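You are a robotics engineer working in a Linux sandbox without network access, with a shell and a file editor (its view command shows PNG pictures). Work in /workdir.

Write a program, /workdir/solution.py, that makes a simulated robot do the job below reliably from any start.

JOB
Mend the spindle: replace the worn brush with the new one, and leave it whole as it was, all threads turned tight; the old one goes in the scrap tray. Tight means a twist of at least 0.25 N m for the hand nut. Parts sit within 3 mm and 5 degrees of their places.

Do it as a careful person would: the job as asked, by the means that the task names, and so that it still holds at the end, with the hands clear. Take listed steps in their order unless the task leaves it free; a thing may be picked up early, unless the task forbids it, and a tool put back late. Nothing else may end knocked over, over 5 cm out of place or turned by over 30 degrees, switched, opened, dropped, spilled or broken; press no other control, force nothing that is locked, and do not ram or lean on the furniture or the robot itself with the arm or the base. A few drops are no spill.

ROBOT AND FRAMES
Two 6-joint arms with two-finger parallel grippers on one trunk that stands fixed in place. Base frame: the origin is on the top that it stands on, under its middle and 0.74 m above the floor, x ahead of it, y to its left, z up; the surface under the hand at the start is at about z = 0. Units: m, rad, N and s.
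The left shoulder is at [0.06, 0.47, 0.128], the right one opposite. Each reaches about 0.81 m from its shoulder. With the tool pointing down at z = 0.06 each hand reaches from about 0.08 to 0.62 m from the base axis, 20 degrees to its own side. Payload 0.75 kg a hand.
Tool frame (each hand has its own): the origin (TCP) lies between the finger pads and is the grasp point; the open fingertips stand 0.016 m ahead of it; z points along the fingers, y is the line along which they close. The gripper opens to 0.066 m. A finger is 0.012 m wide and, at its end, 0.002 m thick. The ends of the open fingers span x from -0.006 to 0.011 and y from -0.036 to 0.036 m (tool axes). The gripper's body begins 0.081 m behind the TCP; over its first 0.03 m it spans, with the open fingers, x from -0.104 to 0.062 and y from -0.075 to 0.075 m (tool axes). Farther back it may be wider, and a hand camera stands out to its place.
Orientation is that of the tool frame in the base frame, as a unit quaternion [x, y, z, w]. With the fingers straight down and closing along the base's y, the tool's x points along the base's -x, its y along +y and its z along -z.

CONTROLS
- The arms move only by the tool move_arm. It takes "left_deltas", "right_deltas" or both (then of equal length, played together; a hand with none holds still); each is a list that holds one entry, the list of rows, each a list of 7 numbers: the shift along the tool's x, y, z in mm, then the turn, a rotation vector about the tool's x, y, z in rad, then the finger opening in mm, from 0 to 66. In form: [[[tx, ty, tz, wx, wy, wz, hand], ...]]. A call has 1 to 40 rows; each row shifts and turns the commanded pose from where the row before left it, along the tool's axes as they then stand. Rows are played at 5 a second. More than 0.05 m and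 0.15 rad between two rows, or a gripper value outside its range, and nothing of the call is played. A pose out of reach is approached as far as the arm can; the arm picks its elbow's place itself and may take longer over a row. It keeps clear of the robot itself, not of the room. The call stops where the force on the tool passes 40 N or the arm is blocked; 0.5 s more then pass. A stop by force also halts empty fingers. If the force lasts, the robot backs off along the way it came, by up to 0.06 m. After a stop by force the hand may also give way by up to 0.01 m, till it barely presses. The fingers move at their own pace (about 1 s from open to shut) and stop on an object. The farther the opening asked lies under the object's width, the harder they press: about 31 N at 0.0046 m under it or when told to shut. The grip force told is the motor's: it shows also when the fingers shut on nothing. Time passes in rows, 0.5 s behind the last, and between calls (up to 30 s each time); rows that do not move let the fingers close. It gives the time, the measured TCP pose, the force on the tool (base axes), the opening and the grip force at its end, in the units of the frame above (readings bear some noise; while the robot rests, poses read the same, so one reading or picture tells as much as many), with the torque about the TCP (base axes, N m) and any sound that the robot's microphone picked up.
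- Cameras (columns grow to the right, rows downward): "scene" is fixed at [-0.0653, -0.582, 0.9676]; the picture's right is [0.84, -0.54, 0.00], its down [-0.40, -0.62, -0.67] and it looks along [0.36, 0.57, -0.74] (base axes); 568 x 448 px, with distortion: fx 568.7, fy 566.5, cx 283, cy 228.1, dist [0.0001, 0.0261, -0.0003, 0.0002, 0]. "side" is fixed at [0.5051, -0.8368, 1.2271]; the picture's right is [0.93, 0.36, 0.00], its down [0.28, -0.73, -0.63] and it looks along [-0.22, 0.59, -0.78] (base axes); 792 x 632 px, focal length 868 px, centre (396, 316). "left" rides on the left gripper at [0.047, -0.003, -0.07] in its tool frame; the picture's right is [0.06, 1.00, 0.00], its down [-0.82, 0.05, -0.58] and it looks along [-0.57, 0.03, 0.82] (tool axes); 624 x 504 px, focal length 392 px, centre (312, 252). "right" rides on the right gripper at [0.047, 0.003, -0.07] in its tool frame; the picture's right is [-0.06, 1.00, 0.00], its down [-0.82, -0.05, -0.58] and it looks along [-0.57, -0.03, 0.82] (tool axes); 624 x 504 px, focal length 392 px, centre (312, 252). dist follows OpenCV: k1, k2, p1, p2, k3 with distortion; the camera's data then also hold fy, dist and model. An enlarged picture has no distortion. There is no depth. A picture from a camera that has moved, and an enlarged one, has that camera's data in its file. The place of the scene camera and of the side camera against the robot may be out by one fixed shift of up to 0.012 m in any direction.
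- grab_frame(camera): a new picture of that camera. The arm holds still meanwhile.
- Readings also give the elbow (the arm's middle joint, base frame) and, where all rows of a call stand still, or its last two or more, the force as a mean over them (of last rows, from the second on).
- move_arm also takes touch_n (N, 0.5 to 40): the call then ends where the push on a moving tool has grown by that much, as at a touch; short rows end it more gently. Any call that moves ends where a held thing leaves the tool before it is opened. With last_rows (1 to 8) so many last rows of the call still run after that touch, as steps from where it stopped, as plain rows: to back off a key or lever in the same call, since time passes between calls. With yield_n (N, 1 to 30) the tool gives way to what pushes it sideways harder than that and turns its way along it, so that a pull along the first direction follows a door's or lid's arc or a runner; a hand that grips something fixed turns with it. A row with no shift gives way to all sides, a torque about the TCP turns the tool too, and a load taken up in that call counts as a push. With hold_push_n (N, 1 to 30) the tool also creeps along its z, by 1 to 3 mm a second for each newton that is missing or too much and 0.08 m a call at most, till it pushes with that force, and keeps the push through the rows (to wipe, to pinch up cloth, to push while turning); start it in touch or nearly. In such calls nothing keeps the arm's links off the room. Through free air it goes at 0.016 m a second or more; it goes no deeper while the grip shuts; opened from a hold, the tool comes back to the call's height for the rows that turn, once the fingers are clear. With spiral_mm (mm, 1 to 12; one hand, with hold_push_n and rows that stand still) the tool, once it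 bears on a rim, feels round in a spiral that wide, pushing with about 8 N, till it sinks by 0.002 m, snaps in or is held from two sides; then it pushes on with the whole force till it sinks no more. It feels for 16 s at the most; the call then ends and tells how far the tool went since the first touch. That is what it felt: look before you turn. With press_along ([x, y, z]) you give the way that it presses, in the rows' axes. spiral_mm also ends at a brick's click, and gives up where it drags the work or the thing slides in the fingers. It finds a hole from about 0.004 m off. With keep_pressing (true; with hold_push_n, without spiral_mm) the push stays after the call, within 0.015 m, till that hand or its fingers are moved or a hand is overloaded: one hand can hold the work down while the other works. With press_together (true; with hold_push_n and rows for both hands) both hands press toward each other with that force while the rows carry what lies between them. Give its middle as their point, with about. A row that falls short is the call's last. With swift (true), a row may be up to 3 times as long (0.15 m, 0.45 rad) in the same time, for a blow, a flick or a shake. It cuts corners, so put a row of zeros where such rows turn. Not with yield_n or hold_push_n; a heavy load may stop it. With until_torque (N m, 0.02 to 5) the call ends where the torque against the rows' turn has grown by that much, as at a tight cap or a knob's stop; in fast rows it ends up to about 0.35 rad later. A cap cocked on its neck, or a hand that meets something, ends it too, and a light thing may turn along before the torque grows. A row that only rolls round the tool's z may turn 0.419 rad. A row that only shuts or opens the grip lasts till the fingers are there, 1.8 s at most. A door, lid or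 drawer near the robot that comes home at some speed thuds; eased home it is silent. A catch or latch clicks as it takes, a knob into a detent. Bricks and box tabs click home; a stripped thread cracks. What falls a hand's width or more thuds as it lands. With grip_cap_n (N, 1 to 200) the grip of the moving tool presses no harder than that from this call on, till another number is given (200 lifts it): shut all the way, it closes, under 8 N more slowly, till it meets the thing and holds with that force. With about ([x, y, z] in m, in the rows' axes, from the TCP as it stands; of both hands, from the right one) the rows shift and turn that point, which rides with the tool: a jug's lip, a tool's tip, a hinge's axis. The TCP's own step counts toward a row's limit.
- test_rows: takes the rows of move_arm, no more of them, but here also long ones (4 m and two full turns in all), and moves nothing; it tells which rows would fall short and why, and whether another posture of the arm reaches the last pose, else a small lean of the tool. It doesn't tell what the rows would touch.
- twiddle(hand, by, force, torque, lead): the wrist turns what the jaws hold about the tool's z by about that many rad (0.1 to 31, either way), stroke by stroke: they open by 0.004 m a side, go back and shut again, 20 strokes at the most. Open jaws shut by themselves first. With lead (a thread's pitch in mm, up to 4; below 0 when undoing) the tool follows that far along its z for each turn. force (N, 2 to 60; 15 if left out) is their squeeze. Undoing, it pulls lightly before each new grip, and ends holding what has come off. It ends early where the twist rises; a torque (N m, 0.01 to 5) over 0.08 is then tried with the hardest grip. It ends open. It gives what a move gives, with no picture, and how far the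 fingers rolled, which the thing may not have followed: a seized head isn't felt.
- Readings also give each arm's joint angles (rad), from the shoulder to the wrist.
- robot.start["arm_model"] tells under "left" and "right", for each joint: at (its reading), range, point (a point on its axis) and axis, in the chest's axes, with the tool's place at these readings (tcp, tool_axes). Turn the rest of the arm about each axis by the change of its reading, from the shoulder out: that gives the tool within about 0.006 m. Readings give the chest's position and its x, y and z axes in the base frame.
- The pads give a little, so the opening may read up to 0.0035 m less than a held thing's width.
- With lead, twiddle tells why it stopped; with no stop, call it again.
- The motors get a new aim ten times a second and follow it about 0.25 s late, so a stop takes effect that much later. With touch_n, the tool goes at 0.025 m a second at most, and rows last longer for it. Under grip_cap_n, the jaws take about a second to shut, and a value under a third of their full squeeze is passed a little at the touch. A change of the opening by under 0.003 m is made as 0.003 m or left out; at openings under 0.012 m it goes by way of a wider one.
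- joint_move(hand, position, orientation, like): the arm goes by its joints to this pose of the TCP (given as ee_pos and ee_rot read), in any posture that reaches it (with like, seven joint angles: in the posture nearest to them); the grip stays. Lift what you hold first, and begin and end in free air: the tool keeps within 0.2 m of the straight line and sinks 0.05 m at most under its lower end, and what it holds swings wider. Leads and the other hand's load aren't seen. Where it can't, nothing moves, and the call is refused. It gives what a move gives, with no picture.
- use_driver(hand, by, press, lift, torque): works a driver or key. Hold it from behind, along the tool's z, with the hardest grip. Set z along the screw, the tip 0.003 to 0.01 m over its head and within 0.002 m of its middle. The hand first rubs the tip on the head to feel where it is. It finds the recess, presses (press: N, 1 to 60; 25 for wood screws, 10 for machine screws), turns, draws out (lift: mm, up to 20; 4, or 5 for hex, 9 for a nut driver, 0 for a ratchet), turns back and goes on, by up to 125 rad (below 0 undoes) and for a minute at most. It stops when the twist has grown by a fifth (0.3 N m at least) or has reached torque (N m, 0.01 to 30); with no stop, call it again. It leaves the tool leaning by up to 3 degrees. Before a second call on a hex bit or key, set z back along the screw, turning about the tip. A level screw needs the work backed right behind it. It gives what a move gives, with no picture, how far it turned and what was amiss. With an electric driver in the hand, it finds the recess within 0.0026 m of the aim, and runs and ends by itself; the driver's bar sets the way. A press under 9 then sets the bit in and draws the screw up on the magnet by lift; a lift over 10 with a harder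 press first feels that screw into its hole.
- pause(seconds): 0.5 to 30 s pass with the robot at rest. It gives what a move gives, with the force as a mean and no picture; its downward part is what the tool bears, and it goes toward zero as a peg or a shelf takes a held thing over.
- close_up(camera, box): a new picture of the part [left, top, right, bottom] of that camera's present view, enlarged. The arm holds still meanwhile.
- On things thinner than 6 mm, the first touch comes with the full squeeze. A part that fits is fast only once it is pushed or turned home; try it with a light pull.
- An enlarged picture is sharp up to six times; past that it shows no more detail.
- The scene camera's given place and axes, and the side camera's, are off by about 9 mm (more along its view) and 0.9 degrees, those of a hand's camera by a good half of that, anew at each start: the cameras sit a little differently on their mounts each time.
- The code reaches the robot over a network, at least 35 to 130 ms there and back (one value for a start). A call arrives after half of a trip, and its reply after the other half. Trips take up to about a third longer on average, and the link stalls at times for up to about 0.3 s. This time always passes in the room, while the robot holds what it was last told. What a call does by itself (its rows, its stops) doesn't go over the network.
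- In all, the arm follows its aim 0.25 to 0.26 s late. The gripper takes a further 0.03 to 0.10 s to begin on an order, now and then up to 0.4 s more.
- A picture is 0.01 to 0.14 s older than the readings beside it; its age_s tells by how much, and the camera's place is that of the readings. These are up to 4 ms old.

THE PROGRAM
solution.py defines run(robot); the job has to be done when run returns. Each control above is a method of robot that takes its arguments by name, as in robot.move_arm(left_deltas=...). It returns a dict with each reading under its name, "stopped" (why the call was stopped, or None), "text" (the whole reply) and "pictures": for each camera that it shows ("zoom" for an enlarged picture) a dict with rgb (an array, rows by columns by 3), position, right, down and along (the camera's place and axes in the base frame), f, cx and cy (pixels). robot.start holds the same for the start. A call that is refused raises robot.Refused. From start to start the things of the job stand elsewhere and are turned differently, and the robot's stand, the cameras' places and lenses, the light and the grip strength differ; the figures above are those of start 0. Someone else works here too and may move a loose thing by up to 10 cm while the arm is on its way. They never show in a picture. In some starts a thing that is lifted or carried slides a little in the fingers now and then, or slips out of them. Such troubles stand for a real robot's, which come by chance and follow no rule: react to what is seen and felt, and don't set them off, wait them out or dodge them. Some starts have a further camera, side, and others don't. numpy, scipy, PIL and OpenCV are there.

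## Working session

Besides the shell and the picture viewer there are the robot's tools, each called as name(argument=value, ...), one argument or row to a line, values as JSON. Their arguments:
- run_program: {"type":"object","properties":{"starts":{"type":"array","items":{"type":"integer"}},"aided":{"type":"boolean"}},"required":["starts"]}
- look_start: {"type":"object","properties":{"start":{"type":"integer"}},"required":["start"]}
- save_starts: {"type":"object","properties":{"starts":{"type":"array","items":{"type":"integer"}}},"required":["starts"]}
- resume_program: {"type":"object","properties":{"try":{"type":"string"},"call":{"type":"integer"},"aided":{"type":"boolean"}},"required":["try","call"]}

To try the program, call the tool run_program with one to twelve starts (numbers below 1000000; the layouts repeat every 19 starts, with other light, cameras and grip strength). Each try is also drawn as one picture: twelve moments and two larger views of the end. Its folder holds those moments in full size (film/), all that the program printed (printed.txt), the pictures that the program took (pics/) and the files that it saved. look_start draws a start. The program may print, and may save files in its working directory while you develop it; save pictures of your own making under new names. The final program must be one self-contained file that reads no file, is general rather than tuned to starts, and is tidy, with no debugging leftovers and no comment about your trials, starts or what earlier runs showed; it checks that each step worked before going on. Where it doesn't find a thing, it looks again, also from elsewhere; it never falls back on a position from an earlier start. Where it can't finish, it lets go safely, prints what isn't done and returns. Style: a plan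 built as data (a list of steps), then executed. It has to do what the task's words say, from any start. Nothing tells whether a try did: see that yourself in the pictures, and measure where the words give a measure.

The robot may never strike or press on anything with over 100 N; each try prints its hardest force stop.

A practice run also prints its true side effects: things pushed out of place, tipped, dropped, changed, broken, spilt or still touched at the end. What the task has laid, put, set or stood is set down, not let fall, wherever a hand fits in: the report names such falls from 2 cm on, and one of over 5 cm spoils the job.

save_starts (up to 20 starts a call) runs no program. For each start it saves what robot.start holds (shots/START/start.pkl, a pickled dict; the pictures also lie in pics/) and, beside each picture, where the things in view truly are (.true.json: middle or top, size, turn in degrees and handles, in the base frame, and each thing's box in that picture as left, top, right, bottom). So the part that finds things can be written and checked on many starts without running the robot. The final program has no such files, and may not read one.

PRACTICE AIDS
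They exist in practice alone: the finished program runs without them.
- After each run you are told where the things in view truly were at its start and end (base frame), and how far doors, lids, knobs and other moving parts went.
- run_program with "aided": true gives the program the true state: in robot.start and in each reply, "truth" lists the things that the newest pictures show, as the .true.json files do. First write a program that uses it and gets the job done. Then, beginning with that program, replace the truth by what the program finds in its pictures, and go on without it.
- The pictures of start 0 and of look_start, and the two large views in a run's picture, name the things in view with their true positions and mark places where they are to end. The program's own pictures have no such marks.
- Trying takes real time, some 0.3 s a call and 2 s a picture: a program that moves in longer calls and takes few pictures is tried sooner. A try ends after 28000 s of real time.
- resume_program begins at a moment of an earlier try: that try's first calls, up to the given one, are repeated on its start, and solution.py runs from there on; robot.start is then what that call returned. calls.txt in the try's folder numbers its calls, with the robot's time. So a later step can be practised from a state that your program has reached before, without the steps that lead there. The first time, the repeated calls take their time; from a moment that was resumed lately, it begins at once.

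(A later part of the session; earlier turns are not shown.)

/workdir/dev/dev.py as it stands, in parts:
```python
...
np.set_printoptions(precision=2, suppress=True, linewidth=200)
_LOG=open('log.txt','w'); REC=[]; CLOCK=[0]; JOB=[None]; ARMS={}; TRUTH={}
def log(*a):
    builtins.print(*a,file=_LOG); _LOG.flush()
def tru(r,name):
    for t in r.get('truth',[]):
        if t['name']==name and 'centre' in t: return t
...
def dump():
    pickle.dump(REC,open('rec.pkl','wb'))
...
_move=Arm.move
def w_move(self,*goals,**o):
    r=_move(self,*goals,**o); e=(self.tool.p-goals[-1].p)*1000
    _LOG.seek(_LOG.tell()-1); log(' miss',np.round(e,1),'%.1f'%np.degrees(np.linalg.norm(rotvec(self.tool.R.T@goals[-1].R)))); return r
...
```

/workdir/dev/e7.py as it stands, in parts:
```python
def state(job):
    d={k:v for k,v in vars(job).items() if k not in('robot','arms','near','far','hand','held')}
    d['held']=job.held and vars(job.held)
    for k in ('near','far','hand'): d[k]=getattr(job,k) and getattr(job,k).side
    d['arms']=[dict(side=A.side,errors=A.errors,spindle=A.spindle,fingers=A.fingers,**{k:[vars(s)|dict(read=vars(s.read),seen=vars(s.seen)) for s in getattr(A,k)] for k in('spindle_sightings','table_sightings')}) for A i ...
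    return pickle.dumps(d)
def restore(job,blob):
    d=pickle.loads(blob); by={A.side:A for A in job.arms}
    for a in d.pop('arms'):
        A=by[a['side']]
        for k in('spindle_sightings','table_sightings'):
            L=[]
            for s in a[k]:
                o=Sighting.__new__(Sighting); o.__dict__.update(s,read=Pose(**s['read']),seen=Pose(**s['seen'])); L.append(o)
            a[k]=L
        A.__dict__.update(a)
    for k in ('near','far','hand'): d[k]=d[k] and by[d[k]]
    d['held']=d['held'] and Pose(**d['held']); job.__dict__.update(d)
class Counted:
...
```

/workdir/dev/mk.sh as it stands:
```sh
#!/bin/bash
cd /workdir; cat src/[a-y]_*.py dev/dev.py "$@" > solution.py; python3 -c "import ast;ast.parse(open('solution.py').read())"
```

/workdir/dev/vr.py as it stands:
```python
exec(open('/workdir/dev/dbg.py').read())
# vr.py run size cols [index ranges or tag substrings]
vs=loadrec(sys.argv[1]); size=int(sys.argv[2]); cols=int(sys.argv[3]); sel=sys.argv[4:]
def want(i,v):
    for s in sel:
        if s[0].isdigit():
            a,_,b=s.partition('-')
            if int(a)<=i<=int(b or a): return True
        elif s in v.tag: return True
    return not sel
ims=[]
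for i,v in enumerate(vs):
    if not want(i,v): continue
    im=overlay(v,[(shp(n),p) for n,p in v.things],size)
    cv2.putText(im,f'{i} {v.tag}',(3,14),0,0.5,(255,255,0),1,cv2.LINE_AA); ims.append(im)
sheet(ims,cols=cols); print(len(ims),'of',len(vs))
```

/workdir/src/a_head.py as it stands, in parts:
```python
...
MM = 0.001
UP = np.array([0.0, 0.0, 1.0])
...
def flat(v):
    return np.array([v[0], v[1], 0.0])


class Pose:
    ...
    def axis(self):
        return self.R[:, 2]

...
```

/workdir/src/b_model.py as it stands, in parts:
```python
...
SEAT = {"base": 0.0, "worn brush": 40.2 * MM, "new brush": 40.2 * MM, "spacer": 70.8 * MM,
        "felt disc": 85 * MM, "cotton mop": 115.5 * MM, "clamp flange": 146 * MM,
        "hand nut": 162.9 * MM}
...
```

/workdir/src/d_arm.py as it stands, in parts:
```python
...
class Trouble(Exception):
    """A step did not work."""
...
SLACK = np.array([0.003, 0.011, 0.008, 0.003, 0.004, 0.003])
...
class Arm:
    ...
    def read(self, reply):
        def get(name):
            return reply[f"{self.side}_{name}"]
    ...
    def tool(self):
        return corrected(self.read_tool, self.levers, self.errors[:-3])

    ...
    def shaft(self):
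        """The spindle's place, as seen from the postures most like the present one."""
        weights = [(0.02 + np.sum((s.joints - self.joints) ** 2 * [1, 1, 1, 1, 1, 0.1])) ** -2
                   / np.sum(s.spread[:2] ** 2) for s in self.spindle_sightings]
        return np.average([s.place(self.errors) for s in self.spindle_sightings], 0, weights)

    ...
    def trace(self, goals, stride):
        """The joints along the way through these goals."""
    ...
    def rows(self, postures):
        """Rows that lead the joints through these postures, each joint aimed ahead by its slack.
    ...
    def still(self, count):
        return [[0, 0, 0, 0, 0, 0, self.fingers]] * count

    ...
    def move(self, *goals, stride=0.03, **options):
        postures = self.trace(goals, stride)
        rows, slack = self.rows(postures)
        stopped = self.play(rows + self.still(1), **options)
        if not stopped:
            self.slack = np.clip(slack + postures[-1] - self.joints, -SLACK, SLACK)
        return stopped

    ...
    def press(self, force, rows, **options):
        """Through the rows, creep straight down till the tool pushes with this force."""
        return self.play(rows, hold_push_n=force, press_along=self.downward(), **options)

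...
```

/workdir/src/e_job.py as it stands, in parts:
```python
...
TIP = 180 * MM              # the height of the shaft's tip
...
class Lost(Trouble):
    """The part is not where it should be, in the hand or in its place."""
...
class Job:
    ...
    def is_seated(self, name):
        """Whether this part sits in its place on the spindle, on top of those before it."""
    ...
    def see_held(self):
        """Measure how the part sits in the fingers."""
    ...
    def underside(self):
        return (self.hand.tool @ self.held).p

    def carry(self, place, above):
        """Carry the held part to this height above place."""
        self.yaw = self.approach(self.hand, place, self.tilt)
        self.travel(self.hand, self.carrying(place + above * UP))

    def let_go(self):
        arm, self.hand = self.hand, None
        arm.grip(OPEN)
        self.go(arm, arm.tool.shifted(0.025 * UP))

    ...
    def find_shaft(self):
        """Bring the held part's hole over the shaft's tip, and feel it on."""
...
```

```bash
cd /workdir && grep -n "slanted" dev/dev.py src/e_job.py; sed -n 1,45p runs/012_start0/log.txt | cut -c1-170
```

```text
src/e_job.py:73:        self.slanted = {}               # each arm's heading for slanted work at the spindle
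src/e_job.py:117:        """The heading for a hand that comes down on a part at place. A slanted hand comes a little
src/e_job.py:123:        if at_spindle and arm in self.slanted:
src/e_job.py:124:            return self.slanted[arm]
src/e_job.py:144:            self.slanted[arm] = yaw
== 0 find the things (call 0)
  L travel                 t=5 p=[150.3 293.5 329.5] F=[ 1. -1.  2.] Tz=0.02 o=66.0 q=[-0.    1.93  0.  ]  miss [-0.6  1.6 -0.5] 0.6
  R travel                 t=9 p=[ 149.1 -293.8  331.3] F=[-1. -2. -3.] Tz=0.00 o=66.0 q=[-0.01  1.94  0.01]  miss [-1.8 -1.9  1.3] 0.7
  R travel                 t=13 p=[197.8 -70.5 294.5] F=[-2. -4. -3.] Tz=-0.03 o=66.0 q=[-0.01  1.5  -0.  ]  miss [ 1.3  1.7 -5.5] 1.3
  #0 see_spindle share=0.86 n=728 p=[284.3 185.8  -7.4] d=[ 6.6 21.5 -7.4] lean=[-0.74  1.83] sp=[0.1 0.3 0.2 0.1 0.1]
  R travel                 t=16 p=[238.7  79.  193.9] F=[1. 1. 2.] Tz=-0.03 o=66.0 q=[-0.04  0.42  0.01]  miss [-0.6  2.2 -6.1] 0.9
  #1 see_spindle share=0.86 n=675 p=[278.1 200.7  -0.8] d=[-1.7  0.4 -0.8] lean=[0.02 0.1 ] sp=[0.1 0.1 0.  0.1 0.1]
  R travel                 t=18 p=[243.5  95.3 108.5] F=[0. 1. 2.] Tz=0.02 o=66.0 q=[-0.03  0.21 -0.  ]  miss [ -0.2  -1.4 -11.5] 1.0
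  #2 see_spindle share=0.83 n=756 p=[278.4 200.9  -1.1] d=[ 0.4 -0.4 -1.1] lean=[0.02 0.25] sp=[0.1 0.1 0.  0.1 0. ]
  R travel                 t=22 p=[257.5 136.6 201.8] F=[-0.  1.  1.] Tz=-0.01 o=66.0 q=[-0.04  0.56  0.02]  miss [  1.1   1.8 -13.2] 1.0
  #3 see_spindle share=0.87 n=534 p=[278.3 202.1   0.7] d=[0.  0.8 0.7] lean=[0.04 0.11] sp=[0.1 0.1 0.  0.1 0.1]
  R travel                 t=27 p=[ 150.3 -293.5  323.3] F=[1. 2. 2.] Tz=-0.05 o=66.0 q=[-0.02  1.94 -0.01]  miss [-0.6 -1.7 -6.7] 0.4
  R travel                 t=29 p=[ 137.8 -256.1  228.9] F=[0. 1. 2.] Tz=0.01 o=66.0 q=[-0.03  1.62  0.  ]  miss [-1.4 -1.9 -3.1] 0.5
  #4 see_loose share=0.84 n=198 p=[ 179.  -146.5    6.9] d=[-1.7 -4.9  6.9] lean=[-0.1  -0.49] sp=[0.2 0.4 0.8 0.6 0.5]
  R travel                 t=31 p=[ 149.4 -294.4  330.9] F=[-0. -1. -3.] Tz=0.04 o=66.0 q=[-0.02  1.98 -0.01]  miss [-1.5 -2.6  0.9] 0.2
  R travel                 t=35 p=[ 326.6 -261.6  275.1] F=[-3. -3. -3.] Tz=0.03 o=66.0 q=[-0.02  1.88 -0.01]  miss [ 1.8 -1.1 -4.9] 0.8
  R travel                 t=37 p=[ 213.6 -346.6  330.7] F=[2. 1. 3.] Tz=-0.04 o=66.0 q=[-0.02  1.97  0.01]  miss [-3.9  0.2  0.7] 0.4
  L travel                 t=40 p=[248.3 233.7 285.8] F=[-2.  2. -2.] Tz=0.04 o=66.0 q=[ 0.    1.75 -0.  ]  miss [ 0.5 -1.4 -4.2] 0.4
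  #5 see_spindle share=0.82 n=494 p=[286.5 198.5   5.3] d=[ 1.3 10.3  5.3] lean=[-1.14  0.16] sp=[0.1 0.1 0.3 0.1 0.1]
  L travel                 t=44 p=[195.2 253.1 197.6] F=[-1. -0.  3.] Tz=0.07 o=66.0 q=[-0.65  0.96  1.06]  miss [-1.3 -0.2 -2.4] 0.5
  #6 see_spindle share=0.88 n=674 p=[284.8 200.8   2.4] d=[5.3 3.3 2.4] lean=[-2.25 -1.56] sp=[0.1 0.1 0.1 0.1 0.1]
  L travel                 t=46 p=[187.4 260.1 137.4] F=[1. 0. 2.] Tz=0.09 o=66.0 q=[-0.8   0.83  1.25]  miss [-0.1  0.8 -2.6] 0.4
  #7 see_spindle share=0.82 n=663 p=[278.7 198.   -0.8] d=[-0.   0.2 -0.8] lean=[-0.22  0.07] sp=[0.1 0.1 0.  0.1 0.1]
  L travel                 t=52 p=[245.5 391.6 327.2] F=[-2.  1. -3.] Tz=0.02 o=66.0 q=[-0.02  2.1  -0.07]  miss [ 1.4 -0.5 -2.8] 0.8
  L travel                 t=55 p=[256.8 489.3 328.2] F=[-0. -0. -2.] Tz=-0.03 o=66.0 q=[-0.01  2.1  -0.06]  miss [-2.1 -0.7 -1.8] 0.7
  L travel                 t=57 p=[225.5 584.5 329.3] F=[-2. -1. -3.] Tz=0.00 o=66.0 q=[-0.01  2.1  -0.07]  miss [ 0.6  1.6 -0.7] 0.6
  L travel                 t=60 p=[150.4 647.6 329.5] F=[-1. -1. -2.] Tz=0.01 o=66.0 q=[-0.01  2.1  -0.06]  miss [-0.2 -0.6 -0.5] 0.7
== 1 take off the hand nut (call 35)
== FAILED Traceback (most recent call last):
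  File "solution.py", line 1432, in run
    log(f'== {k} {what} (call {robot.n})'); STATES[k]=(robot.n,state(job)); step(job,*args)
                                                               ~~~~~^^^^^
  File "solution.py", line 1401, in state
    return pickle.dumps(d)
           ~~~~~~~~~~~~^^^
_pickle.PicklingError: Can't pickle <class '<run_path>.Arm'>: import of module '<run_path>' failed

errors left [-0.01  0.03  0.08  1.39 -0.04  2.99  0.3   0.19 -0.    0.03  0.   -0.   -0.06  1.29 -0.35  0.57 -0.16] [0.28 0.2  0.  ]
errors right [-0.    0.09  0.28  1.21 -1.8   0.3  -0.1   0.12 -0.21  0.05 -0.06 -0.11  0.01  1.25  0.02  0.04  0.02] [0.28 0.2  0.  ]
```

```bash
cd /workdir && python3 - <<'E'
p='dev/e7.py'; s=open(p).read()
s=s.replace("('robot','arms','near','far','hand','held')}","('robot','arms','near','far','hand','held','slanted')}\n    d['slanted']={A.side:y for A,y in job.slanted.items()}")
s=s.replace("    d['held']=d['held'] and","    d['slanted']={by[k]:y for k,y in d['slanted'].items()}\n    d['held']=d['held'] and")
s=s.replace("fingers=A.fingers,","fingers=A.fingers,slack=A.slack,")
s=s.replace("dump();","dump(); pickle.dump(MOVES,open('moves.pkl','wb'));")
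open(p,'w').write(s)
p='dev/dev.py'; s=open(p).read()
s=s.replace("    r=_move(self,*goals,**o);","    P=self.trace(goals,o.get('stride',0.03)); s0=self.slack; s1=self.rows(P)[1]; n=CLOCK[0]\n    r=_move(self,*goals,**o); MOVES.append(dict(side=self.side,P=P,s0=s0,s1=s1,q=self.joints,n=n,held=JOB[0].hand is self,stopped=r));").replace("JOB=[None];","JOB=[None]; MOVES=[];")
open(p,'w').write(s)
p='src/d_arm.py'; s=open(p).read()
s=s.replace('''            self.slack = np.clip(slack + postures[-1] - self.joints, -SLACK, SLACK)''','''            stuck = np.exp(-np.abs(np.diff(postures, axis=0)).sum(0) / 0.01)
            self.slack = np.clip(slack + stuck * (postures[-1] - self.joints), -SLACK, SLACK)''')
open(p,'w').write(s)
E
dev/mk.sh dev/e7.py
```

```text
(no output)
```

run_program(
  starts=[0,15],
)

```text
start 0: the program ran to its end; ended at 437 s after 231 calls; force stops 1, the hardest at 41 N; side effects: bf felt is still touched; picture: runs/013_start0/film.png
truly, at the start (base frame, m): new brush middle [0.178, -0.146, 0.016], turned 81.0 degrees; felt disc middle [0.28, 0.2, 0.1], turned -90.0 degrees; cotton mop middle [0.28, 0.2, 0.131], turned -90.0 degrees; clamp flange middle [0.28, 0.2, 0.155], turned -90.0 degrees; hand nut middle [0.28, 0.2, 0.174], turned -90.0 degrees; worn brush middle [0.28, 0.2, 0.056], turned -90.0 degrees; scrap tray top [0.44, -0.175, 0.004], turned -90.0 degrees; leaflet middle [0.546, 0.352, 0.133], turned -78.0 degrees
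truly, at the end (base frame, m): new brush middle [0.28, 0.201, 0.056], turned 60.0 degrees; spacer middle [0.28, 0.2, 0.078], turned -100.0 degrees; felt disc middle [0.28, 0.2, 0.169], turned -90.0 degrees; cotton mop middle [0.219, 0.652, 0.016], turned 10.0 degrees; clamp flange middle [0.286, 0.559, 0.009], turned -17.0 degrees; hand nut middle [0.296, 0.412, 0.011], turned -173.0 degrees; worn brush middle [0.447, -0.165, 0.02], turned -101.0 degrees; scrap tray top [0.44, -0.175, 0.004], turned -90.0 degrees; leaflet middle [0.546, 0.352, 0.133], turned -78.0 degrees; scrap tray middle [0.44, -0.175, 0.013], turned -90.0 degrees
FAILED put on the felt disc Trouble('the left hand was stopped: stopped in row 5 (left hand): the force on the tool passed its limit at 41 N (the readings are from after the stop); the commanded pose is now the measured one')

start 15: the program ran to its end; ended at 446 s after 234 calls; force stops 1, the hardest at 51 N; side effects: bf felt is still touched; picture: runs/013_start15/film.png
truly, at the start (base frame, m): new brush middle [0.315, 0.025, 0.016], turned -98.0 degrees; felt disc middle [0.23, 0.1, 0.1], turned -90.0 degrees; cotton mop middle [0.23, 0.1, 0.131], turned -90.0 degrees; clamp flange middle [0.23, 0.1, 0.155], turned -90.0 degrees; hand nut middle [0.23, 0.1, 0.174], turned -90.0 degrees; worn brush middle [0.23, 0.1, 0.056], turned -90.0 degrees; scrap tray top [0.39, -0.275, 0.004], turned -90.0 degrees; leaflet middle [0.492, 0.23, 0.133], turned -88.0 degrees; scrap tray middle [0.39, -0.275, 0.013], turned -90.0 degrees
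truly, at the end (base frame, m): new brush middle [0.23, 0.101, 0.056], turned -84.0 degrees; spacer middle [0.23, 0.1, 0.078], turned -89.0 degrees; felt disc middle [0.23, 0.101, 0.176], turned -88.0 degrees; cotton mop middle [0.24, 0.626, 0.016], turned 16.0 degrees; clamp flange middle [0.29, 0.525, 0.009], turned -8.0 degrees; hand nut middle [0.236, 0.31, 0.011], turned 160.0 degrees; worn brush middle [0.394, -0.272, 0.02], turned -133.0 degrees; scrap tray top [0.39, -0.275, 0.004], turned -90.0 degrees; leaflet middle [0.492, 0.23, 0.133], turned -88.0 degrees; scrap tray middle [0.39, -0.275, 0.013], turned -90.0 degrees
FAILED put on the felt disc Trouble('the left hand was stopped: stopped in row 5 (left hand): the force on the tool passed its limit at 51 N (the readings are from after the stop); the commanded pose is now the measured one')
```

```bash
cd /workdir && sed -n '/== 6/,/FAILED/p' runs/013_start0/log.txt | sed 's/ q=\[[^]]*\]//; s/  */ /g' | cut -c1-260
```

```text
== 6 put the worn brush in the scrap tray (call 148)
 L travel t=285 p=[165.8 635.3 330.9] F=[ 0. 0. -2.] Tz=-0.03 o=66.0 miss [-0.3 -4.2 0.9] 0.9
 R travel t=293 p=[249.9 107.7 105.2] F=[1. 2. 2.] Tz=-0.04 o=66.0 miss [ 2.6 0.5 -10. ] 1.4
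 #30 see_spindle share=0.88 n=236 p=[277.7 198. 0.4] d=[-0.8 -4.2 0.4] lean=[ 0.05 -0.1 ] sp=[0.2 0.4 0.1 0.3 0.2]
 #31 is_seated share=0.89 n=204 p=[277.7 197.9 40.6] d=[-0. -0. 0.] lean=[ 0.04 -0.08] sp=[0.2 0.5 0.1 0.2 0.2]
 R grasp@S t=295 p=[ -4.4 -6. 100.8] F=[-4. -8. -0.] Tz=0.02 o=66.0 miss [-2.8 0.5 0.9] 0.2
 R grasp@S t=296 p=[-2.3 -4.4 84.5] F=[0. 2. 2.] Tz=-0.03 o=66.0 miss [-0.6 2. -0.4] 0.2
 R grasp@S t=297 p=[-0.8 -7.5 75.7] F=[1. 1. 2.] Tz=0.00 o=66.0 miss [ 0.9 -1.2 -1.2] 0.4
 R grasp settle@S t=298 p=[-3. -6.5 74.1] F=[-3. -6. 1.] Tz=0.03 o=66.0 miss [-1.3 -0.3 -0.8] 0.5
 R grasp settle@S t=299 p=[-0.8 -7. 74.7] F=[-1. -6. 1.] Tz=-0.05 o=66.0 miss [ 0.8 -0.8 -0.2] 0.2
 R grasp grip@S t=300 p=[-0.9 -5.8 75.3] F=[-2. -5. 1.] Tz=0.04 o=34.4 
 R draw_off*@S t=304 p=[ -0.9 -2.6 193.9] F=[ -3. -10. -4.] Tz=-0.01 o=34.4 miss [-0.7 -1.9 -2. ] 0.6
 #32 see_held share=0.92 n=186 p=[279. 203.1 194. ] d=[1.4 3.6 0. ] lean=[-0.34 -0.63] sp=[0.1 0.3 0.1 0.2 0.2]
 R travel* t=310 p=[ 444.8 -168.7 61.9] F=[-0. -1. 1.] Tz=0.15 o=34.4 miss [ 0.1 0.8 -2.1] 1.0
 R lower_onto* t=311 p=[ 444.3 -169.9 18.7] F=[1. 1. 1.] Tz=-0.04 o=34.4 miss [-0.8 -0. -0.3] 0.3
 R bear_down* t=313 p=[ 445.3 -168.4 0.2] F=[0. 0. 3.] Tz=-0.08 o=34.4 
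 
 R bear_down* t=315 p=[ 445.3 -168.4 0.1] F=[0. 0. 5.] Tz=-0.05 o=34.4 
 
 R let_go grip t=316 p=[ 441.6 -173.7 35.7] F=[ 1. 0. -0.] Tz=0.07 o=66.0 
 R let_go t=318 p=[ 442.6 -174.1 57.3] F=[ 0. -1. -3.] Tz=0.08 o=66.0 miss [ 1. -0.4 -3.4] 1.1
 R travel t=322 p=[ 214.1 -351.4 331.1] F=[ 1. 0. -3.] Tz=0.06 o=66.0 miss [-4. -3.7 1.1] 1.1
== 7 put on the new brush (call 166)
 R travel t=328 p=[ 173.1 -247.7 93.3] F=[ 1. -0. 1.] Tz=0.10 o=66.0 miss [-0.4 -1. -1.7] 0.8
 #33 see_loose share=0.96 n=246 p=[ 180.2 -155.2 -4.8] d=[ 1.4 -8.4 -4.8] lean=[0.37 1.54] sp=[0.1 0.4 0.2 0.2 0.2]
 R grasp t=330 p=[ 181.9 -155.5 57.7] F=[-1. -3. 1.] Tz=0.08 o=66.0 miss [ 3.3 -0.3 -2. ] 0.5
 R grasp t=331 p=[ 178.6 -155.1 45.4] F=[1. 0. 2.] Tz=-0.03 o=66.0 miss [-0.1 0.1 0.7] 0.2
 R grasp t=332 p=[ 178.1 -154.9 37.4] F=[0. 1. 2.] Tz=-0.05 o=66.0 miss [-0.6 0.2 0.7] 0.3
 R grasp settle t=332 p=[ 177.9 -154.9 33.8] F=[0. 1. 3.] Tz=-0.04 o=66.0 miss [-0.7 0.2 -0.9] 0.3
 R grasp grip t=334 p=[ 178.1 -155.5 33.2] F=[0. 1. 2.] Tz=0.04 o=37.0 
 R take_from_table* t=335 p=[ 179.2 -151. 42.7] F=[ 1. -0. -4.] Tz=0.06 o=37.0 miss [ 0.8 -0.1 2.8] 0.4
 R travel*@S t=340 p=[ -3.6 2.7 188.8] F=[-3. -9. -3.] Tz=-0.01 o=37.0 miss [ -3.3 4.1 -11.2] 1.5
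 #34 see_held share=0.88 n=182 p=[275.3 204.7 186.7] d=[ 0.7 0.8 -2.1] lean=[0.45 2.35] sp=[0.1 0.3 0.1 0.2 0.2]
 R find_shaft*@S t=341 p=[ 0.9 -1.3 183.3] F=[ 5. 12. 1.] Tz=-0.01 o=37.0 miss [ 1. -0.7 -8.6] 0.7
 R find_shaft*@S t=342 p=[ 1.4 -0.3 186.5] F=[ 4. 13. 2.] Tz=0.04 o=37.0 miss [ 1.4 -0.5 -0.6] 0.4
 R find_shaft settle*@S t=343 p=[ 0.8 -0.4 184.4] F=[3. 8. 0.] Tz=0.02 o=37.0 miss [ 0.8 -0.5 1.4] 0.1
 R find_shaft settle*@S t=344 p=[ -1.1 -0.1 181.1] F=[2. 9. 1.] Tz=-0.01 o=37.0 miss [-1.1 -0.1 -1.9] 0.0
 R find_shaft settle*@S t=345 p=[ -1.6 -0.3 180.7] F=[-2. -5. -3.] Tz=0.02 o=37.0 miss [-1.5 -0.2 -2.3] 0.3
 R bear_down*@S t=347 p=[ -0.5 0.7 162.8] F=[2. 5. 1.] Tz=0.00 o=37.0 
 
 R slide_on*@S t=350 p=[ 0.8 0.3 55.9] F=[-2. -8. 5.] Tz=0.00 o=36.8 miss [ 0.8 -0.2 5.7] 0.1
 R bear_down*@S t=352 p=[ 0.9 1.1 48.5] F=[-2. -5. 3.] Tz=0.00 o=36.6 
 
 R bear_down*@S t=354 p=[ 1.6 2. 39.4] F=[-1. -2. 3.] Tz=0.03 o=36.4 
 
 R bear_down*@S t=356 p=[ 1.5 2.1 39.4] F=[-2. -6. 6.] Tz=0.02 o=36.2 
 
 R let_go grip@S t=358 p=[-0.8 -3.7 74.5] F=[-0. -1. -0.] Tz=0.02 o=66.0 
 R let_go@S t=359 p=[-1.7 -4.4 90. ] F=[ 1. 1. -3.] Tz=0.00 o=66.0 miss [-0.9 -0.5 -9.5] 0.5
 R travel t=362 p=[247. 105.1 122.5] F=[1. 1. 2.] Tz=-0.04 o=66.0 miss [-0. -0.4 7.3] 0.9
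 #35 see_spindle share=0.96 n=273 p=[277.6 197.2 1.1] d=[-0.6 -3.3 1.1] lean=[-0.14 -0.07] sp=[0.1 0.4 0.2 0.2 0.1]
 #36 is_seated share=0.97 n=221 p=[277.4 197.2 41.3] d=[-0. 0. -0.] lean=[-0.04 -0.12] sp=[0.2 0.4 0.2 0.2 0.2]
== 8 put on the spacer (call 190)
 R travel t=367 p=[ 120.4 -282.6 331.1] F=[1. 2. 2.] Tz=-0.02 o=66.0 miss [-1.3 -2.8 1.1] 1.3
 L travel t=372 p=[178.2 755.9 90.8] F=[0. 0. 3.] Tz=-0.14 o=66.0 miss [ 0.5 -1.1 -4.2] 0.7
 #37 see_loose share=0.88 n=145 p=[269.6 795.7 1.1] d=[-0.3 -0.1 1.1] lean=[-0.11 -0.46] sp=[0.5 0.3 0.3 0.4 0.3]
 L grasp t=374 p=[266.2 794.1 44.4] F=[-2. -3. 0.] Tz=-0.11 o=66.0 miss [0.5 0.7 0.5] 0.3
 L grasp t=374 p=[264.8 793.7 28.4] F=[0. 0. 2.] Tz=-0.06 o=66.0 miss [-0.9 0.4 -0.5] 0.3
 L grasp t=375 p=[265.1 794. 21.2] F=[0. 1. 3.] Tz=-0.11 o=66.0 miss [-0.6 0.7 0.3] 0.3
 L grasp settle t=376 p=[265.4 792.8 18.2] F=[ 0. -0. 2.] Tz=-0.07 o=66.0 miss [-0.3 -0.6 -0.7] 0.2
 L grasp grip t=378 p=[265.9 792.9 17.9] F=[-0. 1. 2.] Tz=-0.05 o=36.4 
 L take_from_table* t=380 p=[269.1 794. 39.9] F=[-1. -0. -4.] Tz=0.08 o=36.4 miss [-0.4 -0.4 0. ] 0.4
 L travel*@S t=387 p=[ -0.8 1.4 184.8] F=[1. 1. 1.] Tz=0.06 o=36.4 miss [ -1.1 0.7 -15.1] 2.5
 #38 see_held share=0.95 n=115 p=[279.8 197.6 183.3] d=[ 3. -1.1 -1.5] lean=[-0.09 -2.49] sp=[0.3 0.2 0.1 0.4 0.3]
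 L find_shaft*@S t=388 p=[ 0. 1. 193.2] F=[ 2. -2. -0.] Tz=0.04 o=36.4 miss [0.1 1.1 1.2] 0.4
 L find_shaft*@S t=389 p=[ 0.6 0.4 186.2] F=[0. 0. 2.] Tz=0.07 o=36.4 miss [ 0.4 0.3 -0.8] 0.5
 L find_shaft settle*@S t=390 p=[ -0.4 -0.2 182.8] F=[-0. -1. 1.] Tz=0.03 o=36.4 miss [-0.4 -0.2 -0.2] 0.3
 L bear_down*@S t=392 p=[ 0.7 -0.8 172.9] F=[ 1. -1. 2.] Tz=0.09 o=36.4 
 
 L bear_down*@S t=394 p=[ 0.9 -0.6 168.3] F=[ 2. -2. 2.] Tz=0.08 o=36.4 
 
 L slide_on*@S t=396 p=[ 0.9 -0.4 82. ] F=[ 2. -3. 2.] Tz=0.08 o=36.4 miss [ 0.8 -0.3 1.2] 0.2
 L bear_down*@S t=399 p=[ 0.8 -0.4 73. ] F=[ 2. -2. 2.] Tz=0.10 o=36.4 
 
 L bear_down*@S t=400 p=[ 1. -0.8 69.1] F=[ 2. -1. 3.] Tz=0.12 o=36.4 
 
 L bear_down*@S t=402 p=[ 1. -0.8 69.1] F=[-0. 0. 5.] Tz=0.06 o=36.4 
 
 L let_go grip@S t=403 p=[-7.3 1.7 87.1] F=[-0. -1. 2.] Tz=0.07 o=66.0 
 L let_go@S t=404 p=[ -6.6 1.3 112.1] F=[ 0. 0. -2.] Tz=-0.10 o=66.0 miss [ 0.7 -0.4 0. ] 0.2
 L travel t=407 p=[195. 254. 147.6] F=[ 0. -0. 2.] Tz=0.12 o=66.0 miss [0.1 1. 1.8] 0.8
 #39 see_spindle share=0.80 n=264 p=[278. 197.4 -0.1] d=[ 0. 0.1 -0.1] lean=[-0.64 0.13] sp=[0.3 0.2 0.2 0.2 0.3]
 #40 is_seated share=0.82 n=115 p=[275.7 198.3 71.4] d=[-1.5 0.8 0.6] lean=[-0.26 0.04] sp=[0.5 0.3 0.3 0.3 0.3]
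== 9 put on the felt disc (call 214)
 L travel t=415 p=[345.8 653.1 102.5] F=[0. 1. 2.] Tz=0.02 o=66.0 miss [ 1. -4. -7.5] 1.5
 #41 see_loose share=0.79 n=275 p=[360.9 668.1 -0.4] d=[-0.6 0. -0.4] lean=[ 0.09 -0.05] sp=[0.1 0.1 0.1 0.2 0.2]
 L grasp t=416 p=[362.1 669.5 58.3] F=[-3. -2. 0.] Tz=0.04 o=66.0 miss [-0.6 0.3 -2. ] 0.6
 L grasp t=417 p=[363.2 668.7 47.3] F=[1. 1. 1.] Tz=-0.05 o=66.0 miss [ 0.6 -0.5 2. ] 0.5
 L grasp t=418 p=[363.8 669.3 38.4] F=[0. 0. 2.] Tz=0.01 o=66.0 miss [1.1 0.1 1.1] 0.1
 L grasp settle t=419 p=[362.5 668.5 35. ] F=[1. 0. 1.] Tz=0.00 o=66.0 miss [-0.1 -0.6 -0.3] 0.1
 L grasp grip t=420 p=[362.1 668.3 33.8] F=[ 0. -0. 2.] Tz=0.06 o=37.0 
 L take_from_table* t=422 p=[361.7 667.9 40.3] F=[ 2. -0. -3.] Tz=-0.05 o=37.0 miss [0.6 0.2 0.5] 0.4
 L travel*@S t=428 p=[ -1.8 1.4 196.5] F=[ 2. -2. 1.] Tz=-0.01 o=37.0 miss [-2. 0.7 -3.5] 1.4
 #42 see_held share=0.69 n=159 p=[277.2 198.3 195.2] d=[ 0.8 -0.2 -1.2] lean=[-1.16 -0.96] sp=[0.1 0.1 0.1 0.2 0.2]
 L find_shaft*@S t=429 p=[ 1. 1.7 189.9] F=[-0. -0. 1.] Tz=0.04 o=37.0 miss [ 1.2 1.3 -2.1] 0.7
 L find_shaft*@S t=430 p=[ 1.4 -0. 185.3] F=[ 2. -3. 1.] Tz=0.00 o=37.0 miss [ 1.5 -0.2 -1.7] 0.3
 L find_shaft settle*@S t=431 p=[ -0.2 -0.5 180.3] F=[ 3. -4. 2.] Tz=-0.02 o=37.0 miss [-0.1 -0.7 -2.7] 0.4
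 L find_shaft settle*@S t=432 p=[ -0.4 -0.5 182.7] F=[ 3. -3. -0.] Tz=0.02 o=37.0 miss [-0.4 -0.5 -0.3] 0.2
 L bear_down*@S t=434 p=[ 0.2 -1.1 171.2] F=[ 3. -4. 1.] Tz=-0.02 o=37.0 
 
 L bear_down*@S t=436 p=[ 0.4 -1.1 163.6] F=[ 2. -3. 1.] Tz=0.00 o=37.0 
 
 L slide_on*@S t=437 p=[ 0.8 -1. 150.1] F=[ 0. -1. -3.] Tz=-0.02 o=36.8 stopped in row 5 (left hand): the force on the tool passed its limit at 41 N (the readings are from after the stop); the commanded pose is now the measured one miss [ 0.1 -0.2 55.1] 1.6
== FAILED TES[k]=(robot.n,state(job)); step(job,*args)
```

```bash
cd /workdir && sed -n '/== 9/,/FAILED/p' runs/013_start15/log.txt | sed 's/ q=\[[^]]*\]//; s/  */ /g' | cut -c1-220
```

```text
== 9 put on the felt disc (call 217)
 L travel t=423 p=[376.1 569.5 101.2] F=[1. 0. 3.] Tz=-0.02 o=65.9 miss [-1.3 -2. -8.8] 1.7
 #41 see_loose share=0.84 n=319 p=[395.3 577.2 -0.6] d=[-1.2 -0.4 -0.6] lean=[ 0.09 -0.04] sp=[0.1 0.1 0.1 0.2 0.2]
 L grasp t=425 p=[395.5 578.2 59.3] F=[-3. -1. 0.] Tz=0.00 o=65.9 miss [-1.8 0.4 -0.9] 0.5
 L grasp t=426 p=[398.2 577.4 45.6] F=[1. 1. 2.] Tz=0.06 o=65.9 miss [ 0.8 -0.4 0.4] 0.3
 L grasp t=427 p=[397.6 576.7 38.4] F=[ 0. -1. 2.] Tz=-0.02 o=65.9 miss [ 0.2 -1. 1.2] 0.6
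 L grasp settle t=428 p=[396.5 577.6 34.1] F=[-0. -0. 2.] Tz=0.02 o=65.9 miss [-0.8 -0.1 -1.1] 0.4
 L grasp grip t=429 p=[396.3 578. 34. ] F=[-0. -0. 3.] Tz=0.05 o=34.6 
 L take_from_table* t=430 p=[394.8 578.3 38.9] F=[-0. 0. -4.] Tz=-0.02 o=34.6 miss [-0.3 0.5 -0.8] 0.3
 L travel*@S t=436 p=[ -3.4 -2.3 192.5] F=[-2. 5. -3.] Tz=-0.03 o=34.6 miss [-3.5 -3.5 -7.5] 2.0
 #42 see_held share=0.72 n=159 p=[229.5 95.5 191. ] d=[ 0.3 -0.5 -1.6] lean=[-0.77 -1.91] sp=[0.1 0.1 0.1 0.2 0.2]
 L find_shaft*@S t=438 p=[ 3.2 0.7 191.4] F=[ 3. -7. 3.] Tz=0.00 o=34.6 miss [ 3.1 0.8 -0.6] 0.8
 L find_shaft*@S t=439 p=[ -0.9 0.5 188. ] F=[ 3. -6. 1.] Tz=0.01 o=34.6 miss [-1. 0.5 1. ] 0.1
 L find_shaft settle*@S t=440 p=[ -0.6 0.5 184. ] F=[ 1. -3. 1.] Tz=-0.04 o=34.6 miss [-0.7 0.5 1. ] 0.1
 L find_shaft settle*@S t=441 p=[ -0.5 0.2 183.5] F=[-1. 4. -1.] Tz=0.02 o=34.6 miss [-0.6 0.2 0.5] 0.2
 L bear_down*@S t=443 p=[ 0.8 -1.6 174.4] F=[ 0. -0. 2.] Tz=0.00 o=34.6 
 
 L bear_down*@S t=444 p=[ 0.7 -1.6 163.7] F=[ 0. -0. 2.] Tz=-0.02 o=34.6 
 
 L slide_on*@S t=446 p=[ 1. -1.8 157.8] F=[-1. 1. -5.] Tz=0.01 o=34.6 stopped in row 5 (left hand): the force on the tool passed its limit at 51 N (the readings are from after the stop); the commanded pose is now the mea
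== FAILED TES[k]=(robot.n,state(job)); step(job,*args)
```

```bash
cd /workdir && for s in 0 15; do sed -n '/== 2/,/== 6/p' runs/013_start$s/log.txt | grep -E "==|draw_off|see_held|grasp grip|is_seated" | sed 's/ q=\[[^]]*\]//; s/  */ /g' | cut -c1-170; done; ls runs/013_start0/film | tail -4; tail -3 runs/013_start0/calls.txt | cut -c1-600; python3 dev/vr.py 013_start0 480 3 41 42 38
```

```text
== 2 take off the clamp flange (call 88)
 #19 is_seated share=0.82 n=172 p=[278.7 196.1 145.8] d=[ 0.1 -0.2 -0.3] lean=[0. 0.08] sp=[0.1 0.1 0.3 0.4 0.3]
 L grasp grip@S t=175 p=[ 1.4 -1.3 168.7] F=[ 0. -0. 1.] Tz=0.02 o=30.7 
 L draw_off*@S t=177 p=[ 1.2 -0.5 195.9] F=[ 1. -1. -3.] Tz=-0.01 o=30.7 miss [ 1.3 -0.4 -0.1] 0.3
 #20 see_held share=0.73 n=134 p=[280.2 196.1 195. ] d=[ 0.5 0.3 -0.9] lean=[0.51 0.14] sp=[0.1 0.1 0.2 0.4 0.4]
== 3 take off the cotton mop (call 103)
 #22 is_seated share=0.86 n=267 p=[278.7 196.2 115.2] d=[ 0. -0. -0.1] lean=[-0.33 0.27] sp=[0.1 0.1 0.1 0.2 0.2]
 L grasp grip@S t=203 p=[ 0.8 -1.6 151.9] F=[ 1. -2. 4.] Tz=0.01 o=36.8 
 L draw_off*@S t=205 p=[ -0.5 1. 197.4] F=[ 1. -0. -3.] Tz=-0.01 o=36.8 miss [-0.4 1.1 1.4] 0.2
 #23 see_held share=0.67 n=153 p=[278.8 197.7 196. ] d=[ 0.8 0.1 -1.4] lean=[-0.07 0.24] sp=[0.1 0.1 0.1 0.2 0.2]
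== 4 take off the felt disc (call 118)
 #25 is_seated share=0.85 n=257 p=[278.3 196.7 84.9] d=[ 0. -0. -0.1] lean=[-0.21 0.28] sp=[0.1 0.1 0.2 0.2 0.2]
 L grasp grip@S t=232 p=[ 1.4 -2. 119.4] F=[ 0. -0. 2.] Tz=0.00 o=37.0 
 L draw_off*@S t=235 p=[ 0.9 0.6 196.2] F=[-0. -1. -4.] Tz=-0.01 o=37.0 miss [1. 0.8 0.2] 0.2
 #26 see_held share=0.72 n=164 p=[279.9 197.5 194.3] d=[ 0.6 0.1 -1.9] lean=[0.09 0.21] sp=[0.1 0.1 0.1 0.2 0.2]
== 5 take off the spacer (call 134)
 #28 is_seated share=0.97 n=137 p=[276.7 197.4 70.7] d=[ 0.3 -0.2 -0.2] lean=[-0.28 0.15] sp=[0.5 0.3 0.3 0.3 0.3]
 L grasp grip@S t=263 p=[-4.3 2.9 89.7] F=[ 0. -0. 2.] Tz=0.06 o=38.3 
 L draw_off*@S t=266 p=[ -0.8 0.1 196.5] F=[ 1. -0. -4.] Tz=-0.01 o=38.2 miss [-0.6 0. 0.5] 0.3
 #29 see_held share=0.95 n=121 p=[279.2 196. 195.5] d=[ 2.5 -1. -1. ] lean=[-0.37 0.26] sp=[0.3 0.2 0.1 0.4 0.3]
== 6 put the worn brush in the scrap tray (call 148)
== 2 take off the clamp flange (call 87)
 #19 is_seated share=0.79 n=166 p=[232.8 97.3 145.9] d=[ 0.1 -0.2 -0.3] lean=[0.08 0.07] sp=[0.1 0.1 0.3 0.3 0.4]
 L grasp grip@S t=179 p=[ 0.8 -2.1 168.1] F=[ 1. -0. 2.] Tz=-0.08 o=28.8 
 L draw_off*@S t=181 p=[ -0.3 0.8 195.6] F=[ 0. 0. -4.] Tz=-0.04 o=28.8 miss [-0.2 0.6 -0.4] 0.5
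 #20 see_held share=0.77 n=139 p=[232.7 97.9 195. ] d=[ 0.4 -0.4 -0.6] lean=[ 0.33 -0.32] sp=[0.1 0.1 0.2 0.4 0.5]
== 3 take off the cotton mop (call 104)
 #22 is_seated share=0.89 n=278 p=[232.8 97.3 115.6] d=[ 0. -0. -0.1] lean=[-0.33 0.31] sp=[0.1 0.1 0.1 0.2 0.2]
 L grasp grip@S t=210 p=[ 0.8 -1.8 149.4] F=[-0. 0. 1.] Tz=-0.03 o=34.6 
 L draw_off*@S t=212 p=[ -0. -0.3 194.1] F=[-1. 1. -3.] Tz=-0.01 o=34.6 miss [-0.1 -0.3 -1.9] 0.3
 #23 see_held share=0.68 n=153 p=[232.5 97.5 192.6] d=[-0.1 0.2 -1.5] lean=[-0.23 0.05] sp=[0.1 0.1 0.1 0.2 0.2]
== 4 take off the felt disc (call 120)
 #25 is_seated share=0.87 n=296 p=[232.9 97.6 84.9] d=[ 0. -0. -0.1] lean=[-0.34 0.23] sp=[0.1 0.1 0.2 0.2 0.2]
 L grasp grip@S t=242 p=[ 0. -0.8 119.6] F=[ 0. -0. 2.] Tz=0.03 o=34.6 
 L draw_off*@S t=244 p=[ -0.2 0.3 196.7] F=[-1. 2. -4.] Tz=0.04 o=34.6 miss [-0.2 0.2 0.7] 0.3
 #26 see_held share=0.73 n=161 p=[232.5 97.7 195.1] d=[ 0.1 -0.5 -1.6] lean=[-0.21 0.06] sp=[0.1 0.1 0.1 0.2 0.2]
== 5 take off the spacer (call 136)
 #28 is_seated share=0.95 n=135 p=[230.9 99. 70.7] d=[ 0.3 -0.3 -0.2] lean=[-0.22 0.21] sp=[0.1 0.6 0.3 0.3 0.3]
 L grasp grip@S t=274 p=[-3.3 3.5 88.7] F=[ 0. -0. 4.] Tz=-0.07 o=39.2 
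 L draw_off*@S t=277 p=[ 0.3 2.8 195.3] F=[ 2. -0. -3.] Tz=-0.10 o=39.2 miss [ 0.6 2.6 -0.7] 0.3
 #29 see_held share=0.99 n=128 p=[233.6 99.6 194.7] d=[ 1.3 -1.4 -0.5] lean=[0.11 0.25] sp=[0.3 0.3 0.2 0.3 0.4]
== 6 put the worn brush in the scrap tray (call 151)
08_242s.png
09_310s.png
10_367s.png
11_437s.png
229 434.1 s move_arm
230 435.7 s move_arm
231 437.1 s move_arm
3 of 43
```

View /workdir/tmp/a.jpg

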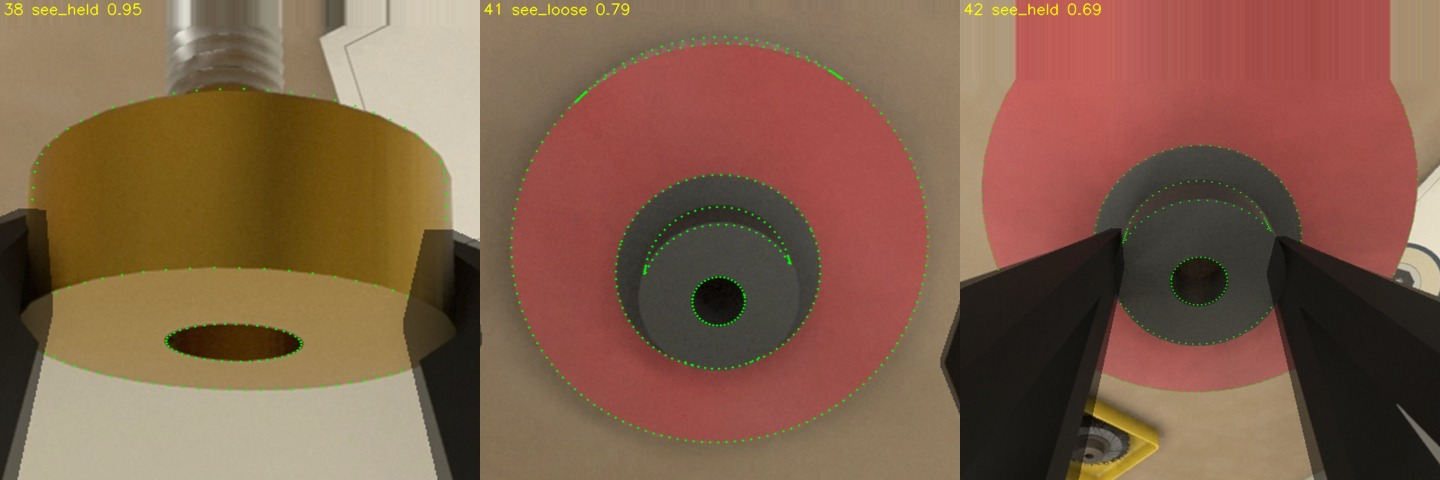

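```bash
cd /workdir && cat > dev/x1.py <<'E'
def truth(job,name):
    r=job.robot.grab_frame(camera='scene'); t=tru(r,name); log('   truth',t and {k:t[k] for k in('centre','tilt','foot_top_z') if k in t})
def slide_on(self,name):
    arm=self.hand
    self.carry(arm.spindle,TIP+0.02); self.find_shaft(); truth(self,name)
    seat=flat(arm.shaft())+UP*SEAT[name]
    for k in range(12):
        z=self.underside[2]; arm.press(6,arm.still(4)); log('     lean',np.degrees((arm.tool@self.held).axis[:2]),'T',arm.torque)
        if z-self.underside[2]<1.5*MM: break
    truth(self,name); self.see_held()
    if abs(self.underside[2]-seat[2])>5*MM:
        for f in (10,15,20):
            arm.press(f,arm.still(5)); truth(self,name)
        raise Trouble('stuck')
    self.let_go()
    if not self.is_seated(name): raise Lost('not seen')
    self.stack.append(name)
PLAN=[tuple(slide_on if a is Job.slide_on else a for a in st) for st in PLAN]
E
dev/mk.sh dev/x1.py dev/e7.py; echo "013_start0 9" > tmp/resume.txt
```

```text
(no output)
```

resume_program(
  try="013_start0",
  call=214,
  aided=true,
)

```text
start 0: the program ran to its end; ended at 525 s after 86 calls; force stops 0; side effects: bf flange is still touched; picture: runs/014_start0/film.png
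truly, at the start (base frame, m): new brush middle [0.178, -0.146, 0.016], turned 81.0 degrees; felt disc middle [0.28, 0.2, 0.1], turned -90.0 degrees; cotton mop middle [0.28, 0.2, 0.131], turned -90.0 degrees; clamp flange middle [0.28, 0.2, 0.155], turned -90.0 degrees; hand nut middle [0.28, 0.2, 0.174], turned -90.0 degrees; worn brush middle [0.28, 0.2, 0.056], turned -90.0 degrees; scrap tray top [0.44, -0.175, 0.004], turned -90.0 degrees; leaflet middle [0.546, 0.352, 0.133], turned -78.0 degrees
truly, at the end (base frame, m): new brush middle [0.28, 0.201, 0.056], turned 60.0 degrees; felt disc middle [0.28, 0.2, 0.101], turned -90.0 degrees; cotton mop middle [0.28, 0.2, 0.132], turned -89.0 degrees; clamp flange middle [0.28, 0.2, 0.156], turned -86.0 degrees; hand nut middle [0.296, 0.412, 0.011], turned -173.0 degrees; worn brush middle [0.447, -0.165, 0.02], turned -101.0 degrees; scrap tray top [0.44, -0.175, 0.004], turned -90.0 degrees; leaflet middle [0.546, 0.352, 0.133], turned -78.0 degrees; scrap tray middle [0.44, -0.175, 0.013], turned -90.0 degrees
FAILED put on the clamp flange Trouble('stuck')
```

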